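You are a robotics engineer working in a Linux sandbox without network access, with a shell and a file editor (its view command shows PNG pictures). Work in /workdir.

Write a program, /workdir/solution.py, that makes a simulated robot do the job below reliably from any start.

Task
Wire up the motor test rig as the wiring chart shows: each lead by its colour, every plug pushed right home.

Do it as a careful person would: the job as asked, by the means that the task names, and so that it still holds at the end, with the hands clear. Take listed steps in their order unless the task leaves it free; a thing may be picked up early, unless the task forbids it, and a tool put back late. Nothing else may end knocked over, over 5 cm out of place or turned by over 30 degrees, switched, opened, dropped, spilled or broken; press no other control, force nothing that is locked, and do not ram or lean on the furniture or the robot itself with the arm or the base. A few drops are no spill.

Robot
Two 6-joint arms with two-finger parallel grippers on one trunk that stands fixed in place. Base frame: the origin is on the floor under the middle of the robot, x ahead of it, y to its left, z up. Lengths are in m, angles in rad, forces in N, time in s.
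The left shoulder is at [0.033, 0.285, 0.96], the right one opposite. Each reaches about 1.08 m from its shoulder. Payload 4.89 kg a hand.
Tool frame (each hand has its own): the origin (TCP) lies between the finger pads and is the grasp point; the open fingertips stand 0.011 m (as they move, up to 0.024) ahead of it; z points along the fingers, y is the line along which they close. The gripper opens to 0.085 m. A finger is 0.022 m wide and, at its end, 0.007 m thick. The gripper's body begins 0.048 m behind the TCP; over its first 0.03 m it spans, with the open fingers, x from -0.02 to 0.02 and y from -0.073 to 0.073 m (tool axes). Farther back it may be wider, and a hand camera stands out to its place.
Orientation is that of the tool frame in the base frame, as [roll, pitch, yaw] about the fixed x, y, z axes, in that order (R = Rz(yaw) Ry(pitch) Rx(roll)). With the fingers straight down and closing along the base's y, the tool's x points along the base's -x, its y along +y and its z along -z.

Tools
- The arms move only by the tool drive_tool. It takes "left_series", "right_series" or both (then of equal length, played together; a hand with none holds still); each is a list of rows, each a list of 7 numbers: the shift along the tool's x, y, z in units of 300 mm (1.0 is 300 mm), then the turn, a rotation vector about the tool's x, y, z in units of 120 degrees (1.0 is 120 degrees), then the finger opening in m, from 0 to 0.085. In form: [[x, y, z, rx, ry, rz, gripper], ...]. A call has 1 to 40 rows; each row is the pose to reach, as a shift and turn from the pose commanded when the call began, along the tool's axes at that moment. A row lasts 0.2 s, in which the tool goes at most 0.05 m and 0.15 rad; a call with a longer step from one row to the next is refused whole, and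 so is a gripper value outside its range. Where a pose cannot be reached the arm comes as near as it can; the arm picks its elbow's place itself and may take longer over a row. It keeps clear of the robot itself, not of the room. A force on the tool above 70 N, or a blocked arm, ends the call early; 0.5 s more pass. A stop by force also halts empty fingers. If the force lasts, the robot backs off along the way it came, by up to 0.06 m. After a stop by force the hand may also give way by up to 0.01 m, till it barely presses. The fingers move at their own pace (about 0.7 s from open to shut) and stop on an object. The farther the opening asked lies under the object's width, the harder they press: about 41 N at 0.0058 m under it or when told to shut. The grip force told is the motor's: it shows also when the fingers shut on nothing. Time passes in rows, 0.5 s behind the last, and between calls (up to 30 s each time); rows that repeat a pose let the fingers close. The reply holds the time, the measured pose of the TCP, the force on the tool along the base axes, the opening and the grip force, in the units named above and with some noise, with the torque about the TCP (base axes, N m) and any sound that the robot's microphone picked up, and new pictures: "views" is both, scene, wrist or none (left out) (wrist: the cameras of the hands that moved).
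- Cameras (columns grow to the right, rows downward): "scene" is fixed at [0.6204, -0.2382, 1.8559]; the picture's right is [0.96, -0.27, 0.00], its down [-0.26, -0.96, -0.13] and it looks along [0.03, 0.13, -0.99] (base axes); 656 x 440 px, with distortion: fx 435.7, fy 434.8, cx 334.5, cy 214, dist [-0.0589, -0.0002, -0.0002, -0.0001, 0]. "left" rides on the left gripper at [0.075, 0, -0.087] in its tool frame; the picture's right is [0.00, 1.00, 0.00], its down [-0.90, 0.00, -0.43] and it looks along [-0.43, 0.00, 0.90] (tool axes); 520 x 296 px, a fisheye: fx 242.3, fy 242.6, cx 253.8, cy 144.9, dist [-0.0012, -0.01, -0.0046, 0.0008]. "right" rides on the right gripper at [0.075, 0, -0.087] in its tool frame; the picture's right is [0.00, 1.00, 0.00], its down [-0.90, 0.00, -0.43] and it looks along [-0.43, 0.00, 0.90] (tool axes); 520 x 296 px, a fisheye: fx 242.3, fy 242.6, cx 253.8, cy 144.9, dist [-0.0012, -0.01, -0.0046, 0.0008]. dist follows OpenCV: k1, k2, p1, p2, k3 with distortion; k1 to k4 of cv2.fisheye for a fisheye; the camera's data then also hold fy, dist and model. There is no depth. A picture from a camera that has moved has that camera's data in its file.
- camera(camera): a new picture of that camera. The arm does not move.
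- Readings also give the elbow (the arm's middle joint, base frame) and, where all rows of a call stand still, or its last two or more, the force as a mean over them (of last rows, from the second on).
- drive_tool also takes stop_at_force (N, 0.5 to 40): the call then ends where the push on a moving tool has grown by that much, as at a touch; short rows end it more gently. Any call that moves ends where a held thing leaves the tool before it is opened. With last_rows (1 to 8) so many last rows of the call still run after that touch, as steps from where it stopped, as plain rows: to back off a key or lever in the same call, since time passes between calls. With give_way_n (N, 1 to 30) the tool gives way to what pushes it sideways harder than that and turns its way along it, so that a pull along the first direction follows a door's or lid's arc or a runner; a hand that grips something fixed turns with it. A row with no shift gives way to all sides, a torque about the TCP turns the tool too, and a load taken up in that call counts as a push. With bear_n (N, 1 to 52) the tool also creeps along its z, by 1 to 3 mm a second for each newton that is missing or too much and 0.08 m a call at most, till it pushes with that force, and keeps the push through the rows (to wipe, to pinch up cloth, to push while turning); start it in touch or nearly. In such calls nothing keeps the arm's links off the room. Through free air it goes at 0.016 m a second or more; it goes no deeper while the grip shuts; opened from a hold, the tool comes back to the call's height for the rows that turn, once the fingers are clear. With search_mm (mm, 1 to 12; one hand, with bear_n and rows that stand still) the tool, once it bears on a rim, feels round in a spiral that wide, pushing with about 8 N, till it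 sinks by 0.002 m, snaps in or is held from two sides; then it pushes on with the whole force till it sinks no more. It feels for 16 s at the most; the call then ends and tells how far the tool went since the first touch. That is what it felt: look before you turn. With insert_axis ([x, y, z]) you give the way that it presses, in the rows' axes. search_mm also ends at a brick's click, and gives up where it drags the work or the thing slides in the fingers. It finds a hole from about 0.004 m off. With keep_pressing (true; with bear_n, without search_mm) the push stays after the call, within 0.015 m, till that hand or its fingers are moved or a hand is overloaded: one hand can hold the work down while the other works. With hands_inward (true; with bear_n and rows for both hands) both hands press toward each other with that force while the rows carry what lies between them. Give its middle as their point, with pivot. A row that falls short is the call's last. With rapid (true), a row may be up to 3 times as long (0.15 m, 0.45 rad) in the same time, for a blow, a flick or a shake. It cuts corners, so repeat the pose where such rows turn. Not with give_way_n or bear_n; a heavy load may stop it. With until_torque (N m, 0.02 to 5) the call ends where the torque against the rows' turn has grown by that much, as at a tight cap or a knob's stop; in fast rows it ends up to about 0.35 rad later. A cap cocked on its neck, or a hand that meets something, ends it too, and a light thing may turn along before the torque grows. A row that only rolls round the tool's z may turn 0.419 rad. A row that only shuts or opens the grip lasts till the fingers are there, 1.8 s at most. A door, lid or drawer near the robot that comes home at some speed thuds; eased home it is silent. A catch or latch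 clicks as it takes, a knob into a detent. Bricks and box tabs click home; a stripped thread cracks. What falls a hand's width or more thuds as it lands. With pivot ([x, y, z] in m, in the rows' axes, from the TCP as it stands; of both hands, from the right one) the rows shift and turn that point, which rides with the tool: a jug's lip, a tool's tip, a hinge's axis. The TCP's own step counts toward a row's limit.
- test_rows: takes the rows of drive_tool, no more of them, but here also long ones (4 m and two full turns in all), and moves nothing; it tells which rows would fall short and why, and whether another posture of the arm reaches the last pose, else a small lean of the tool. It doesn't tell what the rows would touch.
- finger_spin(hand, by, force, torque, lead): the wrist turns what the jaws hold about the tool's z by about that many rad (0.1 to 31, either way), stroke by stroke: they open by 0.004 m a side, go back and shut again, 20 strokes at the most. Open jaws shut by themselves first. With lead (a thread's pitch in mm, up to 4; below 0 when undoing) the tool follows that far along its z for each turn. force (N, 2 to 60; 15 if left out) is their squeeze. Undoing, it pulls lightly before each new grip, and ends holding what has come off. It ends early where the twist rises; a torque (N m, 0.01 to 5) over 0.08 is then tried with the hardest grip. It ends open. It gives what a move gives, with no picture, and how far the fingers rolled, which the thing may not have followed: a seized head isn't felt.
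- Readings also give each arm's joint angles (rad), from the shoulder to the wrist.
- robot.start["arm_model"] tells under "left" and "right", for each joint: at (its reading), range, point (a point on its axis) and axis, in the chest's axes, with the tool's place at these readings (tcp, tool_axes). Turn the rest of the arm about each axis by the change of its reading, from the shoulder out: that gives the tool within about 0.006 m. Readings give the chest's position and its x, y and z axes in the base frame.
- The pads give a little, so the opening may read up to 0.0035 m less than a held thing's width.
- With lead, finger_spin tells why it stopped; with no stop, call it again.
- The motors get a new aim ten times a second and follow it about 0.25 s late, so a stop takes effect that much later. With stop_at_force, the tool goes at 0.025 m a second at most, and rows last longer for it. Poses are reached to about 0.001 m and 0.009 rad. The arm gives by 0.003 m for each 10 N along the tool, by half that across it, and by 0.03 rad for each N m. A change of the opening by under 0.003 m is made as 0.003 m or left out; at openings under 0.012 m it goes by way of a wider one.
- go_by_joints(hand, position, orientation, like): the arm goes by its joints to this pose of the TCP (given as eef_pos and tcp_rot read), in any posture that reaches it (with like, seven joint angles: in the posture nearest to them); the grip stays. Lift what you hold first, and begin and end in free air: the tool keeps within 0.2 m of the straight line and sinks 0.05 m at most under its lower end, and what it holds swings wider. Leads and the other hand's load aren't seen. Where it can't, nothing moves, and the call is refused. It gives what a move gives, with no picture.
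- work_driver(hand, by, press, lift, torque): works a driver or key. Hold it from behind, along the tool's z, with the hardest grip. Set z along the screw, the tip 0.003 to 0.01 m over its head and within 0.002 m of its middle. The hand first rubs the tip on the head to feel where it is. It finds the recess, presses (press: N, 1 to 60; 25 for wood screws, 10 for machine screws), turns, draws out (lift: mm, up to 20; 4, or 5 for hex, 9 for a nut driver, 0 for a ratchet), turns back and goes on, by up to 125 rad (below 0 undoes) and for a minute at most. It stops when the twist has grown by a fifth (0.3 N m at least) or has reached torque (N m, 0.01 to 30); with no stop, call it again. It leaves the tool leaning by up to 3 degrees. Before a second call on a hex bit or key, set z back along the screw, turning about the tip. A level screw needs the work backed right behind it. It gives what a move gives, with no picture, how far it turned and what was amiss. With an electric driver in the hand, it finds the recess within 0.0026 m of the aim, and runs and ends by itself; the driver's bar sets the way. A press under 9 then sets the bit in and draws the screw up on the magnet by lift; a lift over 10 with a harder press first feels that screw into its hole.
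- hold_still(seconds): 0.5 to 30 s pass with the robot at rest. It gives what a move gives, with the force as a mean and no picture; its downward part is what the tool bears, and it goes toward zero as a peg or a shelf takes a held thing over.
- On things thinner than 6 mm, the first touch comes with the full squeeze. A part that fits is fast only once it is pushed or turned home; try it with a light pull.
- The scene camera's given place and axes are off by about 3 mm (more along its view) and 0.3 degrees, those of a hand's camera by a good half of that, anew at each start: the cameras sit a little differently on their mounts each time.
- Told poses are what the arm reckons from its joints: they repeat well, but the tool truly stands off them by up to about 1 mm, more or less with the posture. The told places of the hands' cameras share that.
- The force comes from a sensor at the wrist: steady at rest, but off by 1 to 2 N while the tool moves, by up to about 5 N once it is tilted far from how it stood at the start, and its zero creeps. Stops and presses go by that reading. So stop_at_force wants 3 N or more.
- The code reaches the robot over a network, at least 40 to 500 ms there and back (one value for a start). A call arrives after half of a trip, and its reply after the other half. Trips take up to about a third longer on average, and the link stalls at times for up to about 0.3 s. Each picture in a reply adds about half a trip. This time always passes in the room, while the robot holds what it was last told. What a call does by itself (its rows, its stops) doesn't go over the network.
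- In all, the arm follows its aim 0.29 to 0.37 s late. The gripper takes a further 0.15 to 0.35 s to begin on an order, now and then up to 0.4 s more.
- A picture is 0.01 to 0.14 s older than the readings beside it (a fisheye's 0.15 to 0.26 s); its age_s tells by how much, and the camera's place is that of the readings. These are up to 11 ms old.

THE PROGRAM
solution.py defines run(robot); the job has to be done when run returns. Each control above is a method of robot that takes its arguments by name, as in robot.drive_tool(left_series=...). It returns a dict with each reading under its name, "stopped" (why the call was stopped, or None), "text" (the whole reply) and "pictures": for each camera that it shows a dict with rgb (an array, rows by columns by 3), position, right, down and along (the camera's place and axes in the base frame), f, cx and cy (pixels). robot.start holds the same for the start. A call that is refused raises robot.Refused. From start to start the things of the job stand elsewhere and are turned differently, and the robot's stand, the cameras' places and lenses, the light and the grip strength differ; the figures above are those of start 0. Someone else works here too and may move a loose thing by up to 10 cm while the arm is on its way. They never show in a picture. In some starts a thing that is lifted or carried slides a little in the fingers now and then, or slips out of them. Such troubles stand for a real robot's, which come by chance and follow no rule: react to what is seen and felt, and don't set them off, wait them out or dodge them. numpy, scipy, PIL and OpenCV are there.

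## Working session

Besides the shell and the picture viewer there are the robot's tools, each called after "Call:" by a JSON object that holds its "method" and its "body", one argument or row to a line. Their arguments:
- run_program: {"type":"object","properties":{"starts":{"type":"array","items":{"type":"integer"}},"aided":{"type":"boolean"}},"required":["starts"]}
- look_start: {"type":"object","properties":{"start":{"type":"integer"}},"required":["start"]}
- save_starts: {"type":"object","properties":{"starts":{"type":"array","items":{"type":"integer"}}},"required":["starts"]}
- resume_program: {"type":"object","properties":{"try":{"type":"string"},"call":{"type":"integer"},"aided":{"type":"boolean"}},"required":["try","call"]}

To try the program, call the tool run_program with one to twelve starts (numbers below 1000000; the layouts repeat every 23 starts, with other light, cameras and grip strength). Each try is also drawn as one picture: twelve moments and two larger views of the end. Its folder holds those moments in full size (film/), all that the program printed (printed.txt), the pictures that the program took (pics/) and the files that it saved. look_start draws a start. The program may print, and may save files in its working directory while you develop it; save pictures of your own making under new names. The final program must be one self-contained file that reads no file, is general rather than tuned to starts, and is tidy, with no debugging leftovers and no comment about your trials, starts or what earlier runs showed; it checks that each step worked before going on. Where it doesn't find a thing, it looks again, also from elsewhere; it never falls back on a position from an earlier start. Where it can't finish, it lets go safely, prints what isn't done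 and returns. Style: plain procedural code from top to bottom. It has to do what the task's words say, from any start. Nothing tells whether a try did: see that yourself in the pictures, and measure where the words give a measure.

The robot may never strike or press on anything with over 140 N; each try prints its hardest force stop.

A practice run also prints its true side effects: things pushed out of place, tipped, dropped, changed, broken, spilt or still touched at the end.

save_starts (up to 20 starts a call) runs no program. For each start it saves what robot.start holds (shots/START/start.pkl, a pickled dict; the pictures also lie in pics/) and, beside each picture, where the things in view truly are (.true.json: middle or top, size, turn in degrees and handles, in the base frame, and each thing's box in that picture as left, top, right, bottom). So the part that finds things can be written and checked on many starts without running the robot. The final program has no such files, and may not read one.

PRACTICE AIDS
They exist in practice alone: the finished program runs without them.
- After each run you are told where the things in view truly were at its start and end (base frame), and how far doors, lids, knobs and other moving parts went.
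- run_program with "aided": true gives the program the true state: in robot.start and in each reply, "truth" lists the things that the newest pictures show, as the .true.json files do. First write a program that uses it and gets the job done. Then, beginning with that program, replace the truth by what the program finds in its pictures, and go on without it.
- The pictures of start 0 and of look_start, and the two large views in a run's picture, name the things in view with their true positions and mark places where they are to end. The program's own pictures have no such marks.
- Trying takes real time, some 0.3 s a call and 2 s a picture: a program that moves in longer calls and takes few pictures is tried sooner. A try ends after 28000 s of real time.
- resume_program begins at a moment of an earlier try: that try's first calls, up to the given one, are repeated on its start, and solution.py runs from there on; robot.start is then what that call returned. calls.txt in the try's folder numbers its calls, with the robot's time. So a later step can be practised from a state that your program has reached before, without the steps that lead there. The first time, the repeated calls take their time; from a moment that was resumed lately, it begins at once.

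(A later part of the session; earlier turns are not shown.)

View /workdir/tmp/a.png

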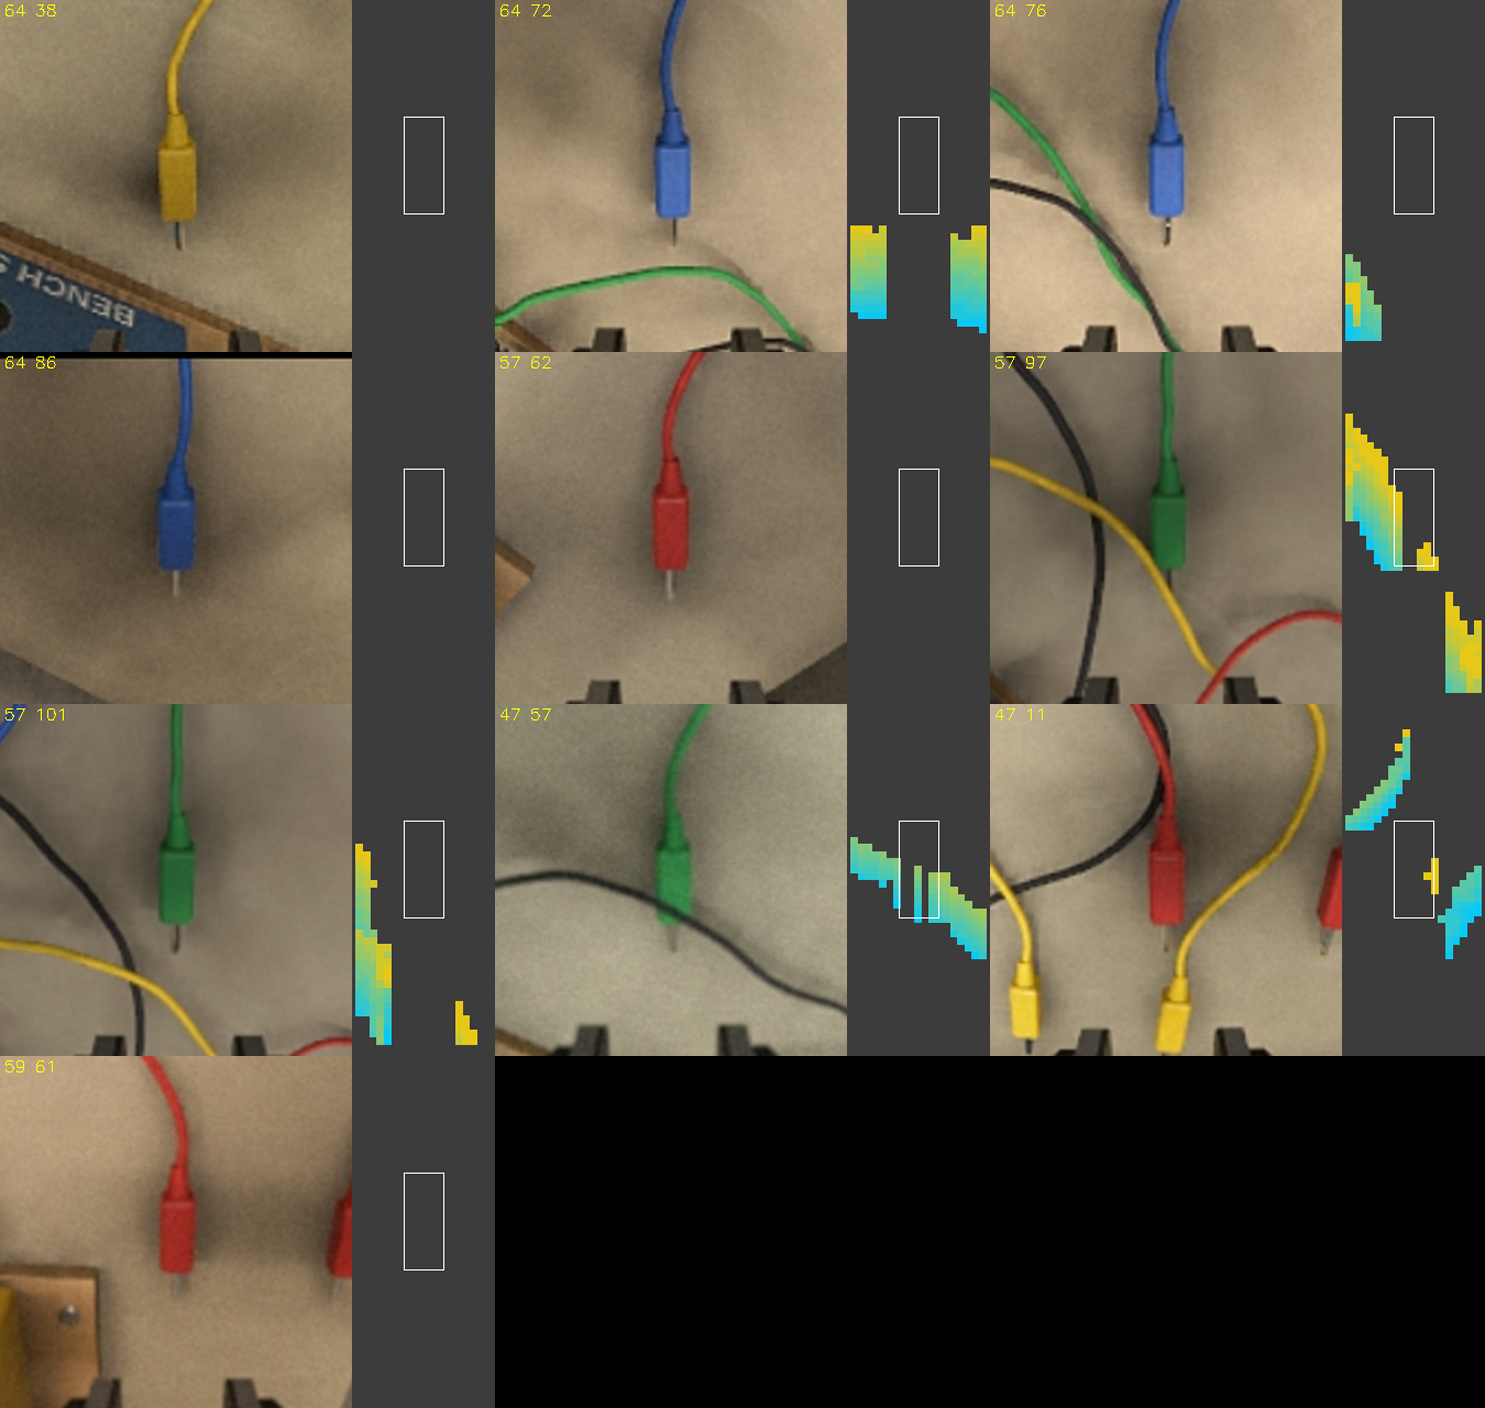

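Call:
{"method": "run_program", "body": {
  "starts": [105,113,96,104,106,94,108,109,111,114,97,95],
  "aided": true
}}

```text
start 105: the program ran to its end; ended at 608 s after 303 calls; force stops 0; side effects: none; picture: runs/011_start105/film.png
truly, at the start (base frame, m): red lead middle [0.716, 0.328, 0.743]; red plug middle [0.841, 0.37, 0.747], turned -87.0 degrees; red plug middle [0.845, 0.298, 0.747], turned -87.0 degrees; yellow lead middle [0.662, 0.084, 0.743]; yellow plug middle [0.79, 0.053, 0.747], turned -119.0 degrees; yellow plug middle [0.755, -0.009, 0.747], turned -119.0 degrees; black lead middle [0.673, -0.103, 0.743]; black plug middle [0.798, -0.06, 0.747], turned -87.0 degrees; black plug middle [0.802, -0.132, 0.747], turned -87.0 degrees; green lead middle [0.649, -0.253, 0.743]; green plug middle [0.767, -0.196, 0.747], turned -80.0 degrees; green plug middle [0.78, -0.267, 0.747], turned -80.0 degrees; blue lead middle [0.649, -0.435, 0.743]; blue plug middle [0.772, -0.388, 0.747], turned -85.0 degrees; blue plug middle [0.778, -0.459, 0.747], turned -85.0 degrees
truly, at the end (base frame, m): red lead middle [0.752, 0.088, 0.764]; red plug middle [0.854, 0.051, 0.792], turned -90.0 degrees; red plug middle [0.854, 0.142, 0.792], turned -90.0 degrees; yellow lead middle [0.763, 0.024, 0.769]; yellow plug middle [0.854, 0.198, 0.792], turned -90.0 degrees; yellow plug middle [0.854, -0.152, 0.792], turned -90.0 degrees; black lead middle [0.765, -0.176, 0.759]; black plug middle [0.854, -0.005, 0.792], turned -90.0 degrees; black plug middle [0.854, -0.347, 0.792], turned -90.0 degrees; green lead middle [0.761, -0.231, 0.764]; green plug middle [0.854, -0.061, 0.792], turned -90.0 degrees; green plug middle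 [0.854, -0.401, 0.792], turned -90.0 degrees; blue lead middle [0.73, -0.249, 0.766]; blue plug middle [0.854, -0.208, 0.792], turned -90.0 degrees; blue plug middle [0.854, -0.293, 0.792], turned -90.0 degrees
All ten plugs are home.

start 113: the program ran to its end; ended at 610 s after 323 calls; force stops 0; side effects: none; picture: runs/011_start113/film.png
truly, at the start (base frame, m): red lead middle [0.681, 0.329, 0.743]; red plug middle [0.79, 0.403, 0.747], turned -71.0 degrees; red plug middle [0.813, 0.335, 0.747], turned -71.0 degrees; yellow lead middle [0.67, 0.19, 0.744]; yellow plug middle [0.802, 0.187, 0.747], turned -105.0 degrees; yellow plug middle [0.781, 0.118, 0.747], turned -107.0 degrees; black lead middle [0.656, -0.087, 0.745]; black plug middle [0.771, -0.008, 0.747], turned -70.0 degrees; black plug middle [0.796, -0.076, 0.747], turned -70.0 degrees; green lead middle [0.593, -0.127, 0.742]; green plug middle [0.723, -0.145, 0.747], turned -114.0 degrees; green plug middle [0.694, -0.211, 0.747], turned -114.0 degrees; blue lead middle [0.67, -0.227, 0.743]; blue plug middle [0.795, -0.271, 0.747], turned -125.0 degrees; blue plug middle [0.753, -0.33, 0.747], turned -125.0 degrees
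truly, at the end (base frame, m): red lead middle [0.73, 0.144, 0.764]; red plug middle [0.854, 0.192, 0.792], turned -90.0 degrees; red plug middle [0.854, 0.101, 0.792], turned -90.0 degrees; yellow lead middle [0.762, 0.073, 0.771]; yellow plug middle [0.854, 0.248, 0.792], turned -90.0 degrees; yellow plug middle [0.854, -0.102, 0.792], turned -90.0 degrees; black lead middle [0.753, -0.125, 0.77]; black plug middle [0.854, 0.045, 0.792], turned -90.0 degrees; black plug middle [0.854, -0.297, 0.792], turned -90.0 degrees; green lead middle [0.754, -0.174, 0.769]; green plug middle [0.851, -0.011, 0.792], turned -90.0 degrees; green plug middle [0.853, -0.351, 0.792], turned -90.0 degrees; blue lead middle [0.733, -0.203, 0.76]; blue plug middle [0.854, -0.158, 0.792], turned -90.0 degrees; blue plug middle [0.854, -0.243, 0.792], turned -90.0 degrees
truly, parts that move: radio tuning knob turns from 0 (shut) to 270 (open) degrees: 0 at the start, 0 to 0 on the way, 0 at the end
All ten plugs are home.

start 96: the program ran to its end; ended at 478 s after 207 calls; force stops 0; side effects: none; picture: runs/011_start96/film.png
truly, at the start (base frame, m): red lead middle [0.606, 0.386, 0.742]; red plug middle [0.732, 0.346, 0.747], turned -123.0 degrees; red plug middle [0.692, 0.286, 0.747], turned -123.0 degrees; yellow lead middle [0.679, 0.154, 0.743]; yellow plug middle [0.811, 0.159, 0.747], turned -104.0 degrees; yellow plug middle [0.794, 0.089, 0.747], turned -104.0 degrees; black lead middle [0.663, -0.074, 0.743]; black plug middle [0.764, 0.004, 0.747], turned -71.0 degrees; black plug middle [0.8, -0.064, 0.747], turned -70.0 degrees; green lead middle [0.633, -0.09, 0.743]; green plug middle [0.754, -0.143, 0.747], turned -125.0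 degrees; green plug middle [0.711, -0.199, 0.747], turned -127.0 degrees; blue lead middle [0.643, -0.31, 0.743]; blue plug middle [0.774, -0.293, 0.747], turned -99.0 degrees; blue plug middle [0.763, -0.364, 0.747], turned -99.0 degrees
truly, at the end (base frame, m): red lead middle [0.731, 0.144, 0.763]; red plug middle [0.854, 0.192, 0.792], turned -90.0 degrees; red plug middle [0.854, 0.101, 0.792], turned -90.0 degrees; yellow lead middle [0.763, 0.073, 0.768]; yellow plug middle [0.854, 0.248, 0.792], turned -90.0 degrees; yellow plug middle [0.854, -0.102, 0.792], turned -90.0 degrees; black lead middle [0.759, -0.126, 0.769]; black plug middle [0.854, 0.045, 0.792], turned -90.0 degrees; black plug middle [0.854, -0.297, 0.792], turned -90.0 degrees; green lead middle [0.76, -0.179, 0.765]; green plug middle [0.854, -0.011, 0.792], turned -90.0 degrees; green plug middle [0.854, -0.351, 0.792], turned -90.0 degrees; blue lead middle [0.733, -0.203, 0.76]; blue plug middle [0.854, -0.158, 0.792], turned -90.0 degrees; blue plug middle [0.854, -0.243, 0.792], turned -90.0 degrees
truly, parts that move: radio tuning knob turns from 0 (shut) to 270 (open) degrees: 0 at the start, 0 to 0 on the way, 0 at the end
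All ten plugs are home.

start 104: the program ran to its end; ended at 521 s after 233 calls; force stops 0; side effects: none; picture: runs/011_start104/film.png
truly, at the start (base frame, m): red lead middle [0.611, 0.324, 0.742]; red plug middle [0.742, 0.337, 0.747], turned -100.0 degrees; red plug middle [0.729, 0.266, 0.747], turned -100.0 degrees; yellow lead middle [0.66, 0.007, 0.743]; yellow plug middle [0.736, 0.114, 0.747], turned -51.0 degrees; yellow plug middle [0.781, 0.058, 0.747], turned -50.0 degrees; black lead middle [0.649, -0.125, 0.744]; black plug middle [0.753, -0.043, 0.747], turned -67.0 degrees; black plug middle [0.78, -0.111, 0.747], turned -68.0 degrees; green lead middle [0.671, -0.284, 0.743]; green plug middle [0.791, -0.23, 0.747], turned -81.0 degrees; green plug middle [0.802, -0.301, 0.747], turned -81.0 degrees; blue lead middle [0.731, -0.422, 0.743]; blue plug middle [0.862, -0.432, 0.747], turned -110.0 degrees; blue plug middle [0.837, -0.5, 0.747], turned -110.0 degrees
truly, at the end (base frame, m): red lead middle [0.731, 0.144, 0.763]; red plug middle [0.854, 0.192, 0.792], turned -90.0 degrees; red plug middle [0.854, 0.101, 0.792], turned -90.0 degrees; yellow lead middle [0.767, 0.074, 0.762]; yellow plug middle [0.854, 0.248, 0.792], turned -90.0 degrees; yellow plug middle [0.854, -0.102, 0.792], turned -90.0 degrees; black lead middle [0.765, -0.126, 0.759]; black plug middle [0.854, 0.045, 0.792], turned -90.0 degrees; black plug middle [0.854, -0.297, 0.792], turned -90.0 degrees; green lead middle [0.762, -0.18, 0.762]; green plug middle [0.854, -0.011, 0.792], turned -90.0 degrees; green plug middle [0.854, -0.351, 0.792], turned -90.0 degrees; blue lead middle [0.749, -0.191, 0.766]; blue plug middle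 [0.854, -0.243, 0.792], turned -90.0 degrees; blue plug middle [0.854, -0.158, 0.792], turned -90.0 degrees
truly, parts that move: radio tuning knob turns from 0 (shut) to 270 (open) degrees: 0 at the start, 0 to 0 on the way, 0 at the end
All ten plugs are home.

start 106: the program ran to its end; ended at 468 s after 241 calls; force stops 0; side effects: none; picture: runs/011_start106/film.png
truly, at the start (base frame, m): red lead middle [0.68, 0.301, 0.743]; red plug middle [0.811, 0.284, 0.747], turned -114.0 degrees; red plug middle [0.782, 0.217, 0.747], turned -114.0 degrees; yellow lead middle [0.659, 0.112, 0.743]; yellow plug middle [0.775, 0.171, 0.747], turned -78.0 degrees; yellow plug middle [0.791, 0.101, 0.747], turned -84.0 degrees; black lead middle [0.634, -0.02, 0.745]; black plug middle [0.761, 0.016, 0.747], turned -88.0 degrees; black plug middle [0.761, -0.059, 0.747], turned -91.0 degrees; green lead middle [0.612, -0.167, 0.742]; green plug middle [0.74, -0.198, 0.747], turned -116.0 degrees; green plug middle [0.704, -0.26, 0.747], turned -121.0 degrees; blue lead middle [0.691, -0.561, 0.743]; blue plug middle [0.768, -0.454, 0.747], turned -52.0 degrees; blue plug middle [0.813, -0.511, 0.747], turned -52.0 degrees
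truly, at the end (base frame, m): red lead middle [0.732, 0.084, 0.762]; red plug middle [0.854, 0.142, 0.792], turned -90.0 degrees; red plug middle [0.854, 0.051, 0.792], turned -90.0 degrees; yellow lead middle [0.762, 0.024, 0.77]; yellow plug middle [0.854, 0.198, 0.792], turned -90.0 degrees; yellow plug middle [0.854, -0.152, 0.792], turned -90.0 degrees; black lead middle [0.763, -0.176, 0.762]; black plug middle [0.854, -0.005, 0.792], turned -90.0 degrees; black plug middle [0.854, -0.347, 0.792], turned -90.0 degrees; green lead middle [0.764, -0.231, 0.759]; green plug middle [0.854, -0.061, 0.792], turned -90.0 degrees; green plug middle [0.854, -0.401, 0.792], turned -90.0 degrees; blue lead middle [0.731, -0.248, 0.763]; blue plug middle [0.854, -0.208, 0.792], turned -90.0 degrees; blue plug middle [0.854, -0.293, 0.792], turned -90.0 degrees
truly, parts that move: radio tuning knob turns from 0 (shut) to 270 (open) degrees: 0 at the start, 0 to 0 on the way, 0 at the end
All ten plugs are home.

start 94: the program ran to its end; ended at 568 s after 242 calls; force stops 0; side effects: none; picture: runs/011_start94/film.png
truly, at the start (base frame, m): red lead middle [0.588, 0.255, 0.741]; red plug middle [0.69, 0.338, 0.747], turned -67.0 degrees; red plug middle [0.719, 0.272, 0.747], turned -67.0 degrees; yellow lead middle [0.64, 0.027, 0.743]; yellow plug middle [0.749, 0.102, 0.747], turned -71.0 degrees; yellow plug middle [0.772, 0.034, 0.747], turned -73.0 degrees; black lead middle [0.636, -0.075, 0.744]; black plug middle [0.763, -0.036, 0.747], turned -87.0 degrees; black plug middle [0.764, -0.108, 0.747], turned -89.0 degrees; green lead middle [0.657, -0.248, 0.743]; green plug middle [0.753, -0.157, 0.747], turned -62.0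 degrees; green plug middle [0.786, -0.221, 0.747], turned -62.0 degrees; blue lead middle [0.634, -0.467, 0.743]; blue plug middle [0.744, -0.395, 0.747], turned -73.0 degrees; blue plug middle [0.766, -0.464, 0.747], turned -73.0 degrees
truly, at the end (base frame, m): red lead middle [0.731, 0.143, 0.763]; red plug middle [0.854, 0.192, 0.792], turned -90.0 degrees; red plug middle [0.854, 0.101, 0.792], turned -90.0 degrees; yellow lead middle [0.767, 0.073, 0.762]; yellow plug middle [0.854, 0.248, 0.792], turned -90.0 degrees; yellow plug middle [0.854, -0.102, 0.792], turned -90.0 degrees; black lead middle [0.765, -0.13, 0.76]; black plug middle [0.854, 0.045, 0.792], turned -90.0 degrees; black plug middle [0.854, -0.297, 0.792], turned -90.0 degrees; green lead middle [0.765, -0.172, 0.763]; green plug middle [0.854, -0.011, 0.792], turned -90.0 degrees; green plug middle [0.854, -0.351, 0.792], turned -90.0 degrees; blue lead middle [0.731, -0.198, 0.763]; blue plug middle [0.854, -0.158, 0.792], turned -90.0 degrees; blue plug middle [0.854, -0.243, 0.792], turned -90.0 degrees; radio volume knob middle [0.531, 0.748, 0.906], turned to 0.0 degrees (shut 0.0, open 270.0)
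truly, parts that move: radio tuning knob turns from 0 (shut) to 270 (open) degrees: 0 at the start, 0 to 0 on the way, 0 at the end; radio volume knob turns from 0 (shut) to 270 (open) degrees: 0 at the start, 0 to 0 on the way, 0 at the end
All ten plugs are home.

start 108: the program ran to its end; ended at 427 s after 212 calls; force stops 0; side effects: none; picture: runs/011_start108/film.png
truly, at the start (base frame, m): red lead middle [0.597, 0.189, 0.743]; red plug middle [0.689, 0.284, 0.747], turned -60.0 degrees; red plug middle [0.724, 0.221, 0.747], turned -59.0 degrees; yellow lead middle [0.648, 0.091, 0.744]; yellow plug middle [0.762, 0.159, 0.747], turned -76.0 degrees; yellow plug middle [0.78, 0.089, 0.747], turned -76.0 degrees; black lead middle [0.666, -0.083, 0.743]; black plug middle [0.797, -0.099, 0.747], turned -113.0 degrees; black plug middle [0.769, -0.166, 0.747], turned -113.0 degrees; green lead middle [0.675, -0.245, 0.743]; green plug middle [0.807, -0.237, 0.747], turned -102.0 degrees; green plug middle [0.791, -0.308, 0.747], turned -102.0 degrees; blue lead middle [0.615, -0.536, 0.742]; blue plug middle [0.712, -0.447, 0.747], turned -63.0 degrees; blue plug middle [0.744, -0.511, 0.747], turned -63.0 degrees
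truly, at the end (base frame, m): red lead middle [0.731, 0.097, 0.762]; red plug middle [0.854, 0.142, 0.792], turned -90.0 degrees; red plug middle [0.854, 0.051, 0.792], turned -90.0 degrees; yellow lead middle [0.761, 0.023, 0.771]; yellow plug middle [0.854, 0.198, 0.792], turned -90.0 degrees; yellow plug middle [0.854, -0.152, 0.792], turned -90.0 degrees; black lead middle [0.764, -0.175, 0.762]; black plug middle [0.854, -0.005, 0.792], turned -90.0 degrees; black plug middle [0.854, -0.347, 0.792], turned -90.0 degrees; green lead middle [0.763, -0.231, 0.76]; green plug middle [0.854, -0.061, 0.792], turned -90.0 degrees; green plug middle [0.854, -0.401, 0.792], turned -90.0 degrees; blue lead middle [0.73, -0.248, 0.762]; blue plug middle [0.854, -0.208, 0.792], turned -90.0 degrees; blue plug middle [0.854, -0.293, 0.792], turned -90.0 degrees
truly, parts that move: radio tuning knob turns from 0 (shut) to 270 (open) degrees: 0 at the start, 0 to 0 on the way, 0 at the end
All ten plugs are home.

start 109: the program ran to its end; ended at 854 s after 444 calls; force stops 0; side effects: none; picture: runs/011_start109/film.png
truly, at the start (base frame, m): red lead middle [0.638, 0.34, 0.743]; red plug middle [0.762, 0.296, 0.747], turned -126.0 degrees; red plug middle [0.72, 0.237, 0.747], turned -126.0 degrees; yellow lead middle [0.65, 0.047, 0.743]; yellow plug middle [0.752, 0.13, 0.747], turned -66.0 degrees; yellow plug middle [0.781, 0.064, 0.747], turned -66.0 degrees; black lead middle [0.688, -0.075, 0.743]; black plug middle [0.813, -0.033, 0.747], turned -87.0 degrees; black plug middle [0.816, -0.105, 0.747], turned -87.0 degrees; green lead middle [0.625, -0.216, 0.743]; green plug middle [0.747, -0.168, 0.747], turned -85.0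 degrees; green plug middle [0.754, -0.24, 0.747], turned -85.0 degrees; blue lead middle [0.683, -0.457, 0.743]; blue plug middle [0.782, -0.371, 0.747], turned -65.0 degrees; blue plug middle [0.813, -0.436, 0.747], turned -65.0 degrees
truly, at the end (base frame, m): red lead middle [0.731, 0.144, 0.763]; red plug middle [0.854, 0.192, 0.792], turned -90.0 degrees; red plug middle [0.854, 0.101, 0.792], turned -90.0 degrees; yellow lead middle [0.765, 0.064, 0.767]; yellow plug middle [0.854, 0.248, 0.792], turned -89.0 degrees; yellow plug middle [0.854, -0.102, 0.792], turned -91.0 degrees; black lead middle [0.702, -0.204, 0.754]; black plug middle [0.731, -0.117, 0.748], turned -81.0 degrees; black plug middle [0.854, -0.297, 0.792], turned -90.0 degrees; green lead middle [0.759, -0.184, 0.765]; green plug middle [0.854, -0.011, 0.792], turned -89.0 degrees; green plug middle [0.854, -0.351, 0.792], turned -90.0 degrees; blue lead middle [0.759, -0.258, 0.768]; blue plug middle [0.854, -0.158, 0.792], turned -90.0 degrees; blue plug middle [0.854, -0.243, 0.792], turned -90.0 degrees
truly, parts that move: radio tuning knob turns from 0 (shut) to 270 (open) degrees: 0 at the start, 0 to 0 on the way, 0 at the end
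Not done: socket 4 from the left lacks its black plug.

start 111: the program ran to its end; ended at 470 s after 230 calls; force stops 0; side effects: none; picture: runs/011_start111/film.png
truly, at the start (base frame, m): red lead middle [0.67, 0.266, 0.743]; red plug middle [0.795, 0.306, 0.747], turned -88.0 degrees; red plug middle [0.798, 0.234, 0.747], turned -87.0 degrees; yellow lead middle [0.664, 0.164, 0.744]; yellow plug middle [0.796, 0.155, 0.747], turned -110.0 degrees; yellow plug middle [0.771, 0.088, 0.747], turned -111.0 degrees; black lead middle [0.671, -0.057, 0.743]; black plug middle [0.792, -0.001, 0.747], turned -81.0 degrees; black plug middle [0.8, -0.074, 0.747], turned -81.0 degrees; green lead middle [0.662, -0.205, 0.744]; green plug middle [0.792, -0.226, 0.747], turned -114.0 degrees; green plug middle [0.761, -0.291, 0.747], turned -115.0 degrees; blue lead middle [0.609, -0.542, 0.742]; blue plug middle [0.685, -0.434, 0.747], turned -51.0 degrees; blue plug middle [0.73, -0.49, 0.747], turned -51.0 degrees
truly, at the end (base frame, m): red lead middle [0.731, 0.101, 0.761]; red plug middle [0.854, 0.142, 0.792], turned -90.0 degrees; red plug middle [0.854, 0.051, 0.792], turned -90.0 degrees; yellow lead middle [0.762, 0.022, 0.771]; yellow plug middle [0.854, 0.198, 0.792], turned -90.0 degrees; yellow plug middle [0.854, -0.152, 0.792], turned -90.0 degrees; black lead middle [0.766, -0.177, 0.759]; black plug middle [0.854, -0.005, 0.792], turned -90.0 degrees; black plug middle [0.854, -0.347, 0.792], turned -90.0 degrees; green lead middle [0.763, -0.231, 0.76]; green plug middle [0.854, -0.061, 0.792], turned -90.0 degrees; green plug middle [0.854, -0.401, 0.792], turned -90.0 degrees; blue lead middle [0.731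, -0.248, 0.763]; blue plug middle [0.854, -0.208, 0.792], turned -90.0 degrees; blue plug middle [0.854, -0.293, 0.792], turned -90.0 degrees; wiring chart middle [1.134, -0.159, 0.873], turned -91.0 degrees
truly, parts that move: radio tuning knob turns from 0 (shut) to 270 (open) degrees: 0 at the start, 0 to 0 on the way, 0 at the end
All ten plugs are home.

start 114: the program ran to its end; ended at 434 s after 226 calls; force stops 0; side effects: none; picture: runs/011_start114/film.png
truly, at the start (base frame, m): red lead middle [0.66, 0.285, 0.743]; red plug middle [0.791, 0.278, 0.747], turned -109.0 degrees; red plug middle [0.768, 0.21, 0.747], turned -109.0 degrees; yellow lead middle [0.634, 0.129, 0.743]; yellow plug middle [0.766, 0.121, 0.747], turned -109.0 degrees; yellow plug middle [0.742, 0.053, 0.747], turned -109.0 degrees; black lead middle [0.64, -0.154, 0.743]; black plug middle [0.744, -0.06, 0.747], turned -63.0 degrees; black plug middle [0.777, -0.124, 0.747], turned -63.0 degrees; green lead middle [0.584, -0.187, 0.741]; green plug middle [0.714, -0.212, 0.747], turned -117.0 degrees; green plug middle [0.681, -0.276, 0.747], turned -117.0 degrees; blue lead middle [0.663, -0.479, 0.743]; blue plug middle [0.793, -0.455, 0.747], turned -95.0 degrees; blue plug middle [0.786, -0.526, 0.747], turned -95.0 degrees
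truly, at the end (base frame, m): red lead middle [0.731, 0.093, 0.763]; red plug middle [0.854, 0.142, 0.792], turned -90.0 degrees; red plug middle [0.854, 0.051, 0.792], turned -90.0 degrees; yellow lead middle [0.765, 0.022, 0.766]; yellow plug middle [0.854, 0.198, 0.792], turned -90.0 degrees; yellow plug middle [0.854, -0.152, 0.792], turned -90.0 degrees; black lead middle [0.758, -0.176, 0.761]; black plug middle [0.854, -0.005, 0.792], turned -90.0 degrees; black plug middle [0.854, -0.347, 0.792], turned -90.0 degrees; green lead middle [0.764, -0.229, 0.758]; green plug middle [0.854, -0.061, 0.792], turned -90.0 degrees; green plug middle [0.854, -0.401, 0.792], turned -90.0 degrees; blue lead middle [0.731, -0.249, 0.762]; blue plug middle [0.854, -0.208, 0.792], turned -90.0 degrees; blue plug middle [0.854, -0.293, 0.792], turned -90.0 degrees
All ten plugs are home.

start 97: the program ran to its end; ended at 623 s after 266 calls; force stops 0; side effects: none; picture: runs/011_start97/film.png
truly, at the start (base frame, m): red lead middle [0.56, 0.277, 0.736]; red plug middle [0.684, 0.32, 0.747], turned -87.0 degrees; red plug middle [0.688, 0.248, 0.747], turned -87.0 degrees; yellow lead middle [0.654, 0.026, 0.744]; yellow plug middle [0.759, 0.108, 0.747], turned -65.0 degrees; yellow plug middle [0.785, 0.038, 0.747], turned -68.0 degrees; black lead middle [0.672, -0.099, 0.745]; black plug middle [0.788, -0.04, 0.747], turned -80.0 degrees; black plug middle [0.805, -0.111, 0.747], turned -79.0 degrees; green lead middle [0.67, -0.203, 0.743]; green plug middle [0.802, -0.207, 0.747], turned -108.0 degrees; green plug middle [0.78, -0.276, 0.747], turned -108.0 degrees; blue lead middle [0.71, -0.496, 0.743]; blue plug middle [0.822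, -0.426, 0.747], turned -74.0 degrees; blue plug middle [0.842, -0.495, 0.747], turned -74.0 degrees; radio tuning knob middle [0.531, 0.701, 0.906], turned to 0.0 degrees (shut 0.0, open 270.0)
truly, at the end (base frame, m): red lead middle [0.731, 0.144, 0.763]; red plug middle [0.854, 0.192, 0.792], turned -90.0 degrees; red plug middle [0.854, 0.101, 0.792], turned -90.0 degrees; yellow lead middle [0.767, 0.071, 0.759]; yellow plug middle [0.854, 0.248, 0.792], turned -89.0 degrees; yellow plug middle [0.854, -0.102, 0.792], turned -91.0 degrees; black lead middle [0.768, -0.125, 0.761]; black plug middle [0.854, 0.045, 0.792], turned -90.0 degrees; black plug middle [0.854, -0.297, 0.792], turned -90.0 degrees; green lead middle [0.763, -0.181, 0.76]; green plug middle [0.854, -0.011, 0.792], turned -90.0 degrees; green plug middle [0.854, -0.351, 0.792], turned -90.0 degrees; blue lead middle [0.749, -0.189, 0.766]; blue plug middle [0.854, -0.243, 0.792], turned -90.0 degrees; blue plug middle [0.854, -0.158, 0.792], turned -90.0 degrees
truly, parts that move: radio tuning knob turns from 0 (shut) to 270 (open) degrees: 0 at the start, 0 to 0 on the way, 0 at the end
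All ten plugs are home.

start 95: the program ran to its end; ended at 961 s after 498 calls; force stops 0; side effects: none; picture: runs/011_start95/film.png
truly, at the start (base frame, m): red lead middle [0.605, 0.211, 0.743]; red plug middle [0.686, 0.315, 0.747], turned -53.0 degrees; red plug middle [0.729, 0.257, 0.747], turned -54.0 degrees; yellow lead middle [0.657, 0.178, 0.743]; yellow plug middle [0.784, 0.145, 0.747], turned -119.0 degrees; yellow plug middle [0.749, 0.083, 0.747], turned -118.0 degrees; black lead middle [0.67, -0.063, 0.744]; black plug middle [0.787, -0.003, 0.747], turned -78.0 degrees; black plug middle [0.802, -0.073, 0.747], turned -78.0 degrees; green lead middle [0.609, -0.132, 0.742]; green plug middle [0.741, -0.129, 0.747], turned -105.0 degrees; green plug middle [0.723, -0.198, 0.747], turned -105.0 degrees; blue lead middle [0.641, -0.47, 0.743]; blue plug middle [0.725, -0.368, 0.747], turned -55.0 degrees; blue plug middle [0.766, -0.427, 0.747], turned -55.0 degrees
truly, at the end (base frame, m): red lead middle [0.73, 0.148, 0.762]; red plug middle [0.854, 0.192, 0.792], turned -90.0 degrees; red plug middle [0.854, 0.101, 0.792], turned -90.0 degrees; yellow lead middle [0.763, 0.074, 0.768]; yellow plug middle [0.854, 0.248, 0.792], turned -90.0 degrees; black lead middle [0.766, -0.127, 0.759]; black plug middle [0.854, 0.045, 0.792], turned -90.0 degrees; black plug middle [0.854, -0.297, 0.792], turned -90.0 degrees; green lead middle [0.761, -0.09, 0.756]; green plug middle [0.773, -0.288, 0.747], turned -163.0 degrees; green plug middle [0.854, -0.011, 0.792], turned -90.0 degrees; blue lead middle [0.733, -0.22, 0.763]; blue plug middle [0.854, -0.158, 0.792], turned -90.0 degrees; blue plug middle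 [0.854, -0.243, 0.792], turned -90.0 degrees; wiring chart middle [1.154, -0.009, 0.873], turned -90.0 degrees
truly, parts that move: radio tuning knob turns from 0 (shut) to 270 (open) degrees: 0 at the start, 0 to 0 on the way, 0 at the end
Not done: socket 10 from the left lacks its green plug.
```

```bash
cd /workdir && python3 odd.py 011_start113 | cut -c1-900; grep -n "inspect\|pop" runs/011_start113/log.txt | cut -c1-200 | tail -30
```

```text
== 011_start113 16 rounds 'blue', 'blue', 'black', 'green'): 157})
ROUND 1 | socket 4 green [ 0.712 -0.143 0.747 -0.447 0. ] | p017 high r green [ 0.715 -0.142 0.747 -0.419 -0.001] ov 0.94 err [ 0.5 -0.4 -0.4 -0. -0. ] | way None 88 | take blocked [0.25, 0.45, 0.1, 0.6] | tug right 0.0 [ 0.672 -0.123 0.747 -0.619 -0. ] [ 0.672 -0.003 0.747] 0.045 | tug right 0.0 [ 0.672 -0.123 0.747 -0.699 -0. ] [ 0.672 -0.003 0.747] 0.045 | [ c43 t61.6 r [ 0.67 -0.121 0.764] e[-0.3 0.2 2.5] F[ 0. -0. 1.] w0.0256 stopped in row 6 (right hand): the force on the tool changed by as much as was] | cord 0.0029
ROUND 5 | socket 4 green [ 0.717 -0.054 0.747 1.261 0. ] | p039 high r green [ 0.718 -0.054 0.747 1.25 0. ] ov 0.94 err [ 1.3 -0.8 0.3 -0.4 0. ] | way None 137 | take blocked [0.25, 0.45, 0.1, 0.6] | tug right 0.0 [ 0.696 -0.111 0.747 0.905 0. ] [ 0.618 -0.09 0.747] 0.061 | tug right 0.0 [ 0.644 -0.173 0.747 1.232 0. ] [ 0.608 -0.208 0.747] 0.14 | [ c117 t205.0 r [ 0.643 -0.175 0.764] e[-0.2 0.1 2.5] F[0. 0. 2.] w0.0265 stopped in row 5 (right hand): the force on the tool changed by as much as wa] | cord 0.0032
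ROUND 7 | socket 8 black [ 0.783 -0.08 0.747 -0.777 0. ] | p049 high r black [ 0.784 -0.079 0.747 -0.789 0.001] ov 0.82 err [-0.2 0.4 -0.4 -0.2 0.1] | way None 264 | take blocked [0.45, 0.6] | tug right 0.0 [ 0.749 -0.047 0.747 -0.613 -0. ] [ 0.634 -0.078 0.747] 0.048 | tug right 0.0 [ 0.745 -0.039 0.747 -0.583 -0. ] [ 0.63 -0.07 0.747] 0.056 | [ c152 t275.4 r [ 0.744 -0.038 0.764] e[ 0.3 -0.1 2.7] F[ 0. -0. 2.] w0.0265 stopped in row 7 (right hand): the force on the tool changed by as much as] | cord 0.0029
ROUND 8 | socket 8 black [ 0.674 -0.105 0.747 -0.773 0. ] | p053 high r black [ 0.675 -0.105 0.746 -0.793 -0.003] ov 0.82 err [ 1.4 0.1 -1.5 -0.4 -0.2] | way None 125 | take blocked [0.25, 0.45, 0.1, 0.6] | tug right 0.0 [ 0.635 -0.059 0.747 -0.739 -0. ] [ 0.751 -0.028 0.747] 0.06 | tug right 0.0 [ 0.635 -0.059 0.747 -0.784 -0. ] [ 0.751 -0.028 0.747] 0.06 | [ c169 t306.6 r [ 0.634 -0.057 0.764] e[0.1 0.1 2.6] F[0. 0. 2.] w0.0259 stopped in row 8 (right hand): the force on the tool changed by as much as was] | cord 0.0029
ROUND 9 | socket 8 black [ 0.775 -0.08 0.747 -1.039 0. ] | take blocked [] | tug right -0.25 [ 0.775 -0.08 0.747 -1.039 0. ] [ 0.659 -0.111 0.747] 0.0 | tug right -0.25 [ 0.775 -0.08 0.747 -1.039 0. ] [ 0.659 -0.111 0.747] 0.0 | [ c184 t337.2 r [ 0.777 -0.083 0.766] e[0.1 0.4 2.5] F[0. 0. 2.] w0.0265 stopped in row 7 (right hand): the force on the tool changed by as much as was] | cord 0.014 | [ c186 t343.0 r [ 0.718 -0.1 0.773] e[57.7 14.9 1.6] F[4. 0. 2.] w0.0140 stopped in row 17 (right hand): the force on the tool changed by as much as wa]
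ROUND 14 | socket 8 black [ 0.719 -0.098 0.747 -1.087 0. ] | p084 high r black [ 0.719 -0.097 0.747 -1.104 -0.002] ov 0.81 err [ 1.3 -0.3 -0.5 -1.2 -0.1] | way None 873 | take blocked [0.25, 0.45, 0.1, 0.6] | tug right 0.0 [ 0.661 -0.029 0.747 -0.54 -0. ] [ 0.613 -0.016 0.747] 0.09 | tug right 0.0 [ 0.663 -0.027 0.747 -0.574 -0. ] [ 0.615 -0.014 0.747] 0.091 | [ c275 t522.0 r [ 0.661 -0.026 0.764] e[-0.9 -0.3 2.5] F[0. 0. 1.] w0.0259 stopped in row 6 (right hand): the force on the tool changed by as much as w] | cord 0.0023
387:  p092 inspect 0 -0.0009296709978105812 l yellow [0.843 0.247 0.792 0.002 0.   ] ov 0.00 err [-1.7 -0.8 -0.2  0.1  0. ]
390:  p093 inspect 1 -0.0012823749872880076 l red [0.843 0.191 0.792 0.002 0.   ] ov 0.00 err [-1.6 -0.8 -0.2  0.1  0. ]
392:  p094 inspect 2 -0.0012222591150366606 l red [0.844 0.1   0.792 0.002 0.   ] ov 0.00 err [-1.4 -0.8 -0.2  0.1  0. ]
394:  p095 inspect 3 -0.0019668553886484277 l black [0.844 0.044 0.792 0.002 0.   ] ov 0.00 err [-1.3 -0.8 -0.2  0.1  0. ]
396:  p096 inspect 4 0.002870421180884257 l green [ 0.844 -0.012  0.792  0.002  0.   ] ov 0.00 err [ 1.8 -0.8 -0.3  0.1  1. ]
400:  p097 inspect 5 0.0004653933996859143 r yellow [ 0.845 -0.102  0.792  0.001  0.   ] ov 0.00 err [ 0.2 -0.4  0.5  0.   0. ]
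402:  p098 inspect 6 -0.0007337132881399776 r blue [ 0.845 -0.158  0.792  0.001  0.   ] ov 0.00 err [ 0.2 -0.4  0.5  0.   0. ]
404:  p099 inspect 7 -0.00048517353698954505 r blue [ 0.845 -0.243  0.792  0.001  0.   ] ov 0.00 err [ 0.3 -0.4  0.5  0.   0. ]
407:  p100 inspect 8 -0.0010737520694864278 r black [ 0.845 -0.297  0.792  0.001  0.   ] ov 0.00 err [ 0.4 -0.4  0.5  0.   0. ]
409:  p101 inspect 9 -4.127553714845453e-05 r green [ 0.845 -0.351  0.792  0.001  0.   ] ov 0.00 err [ 1.4 -0.4  0.5  0.   0. ]
```

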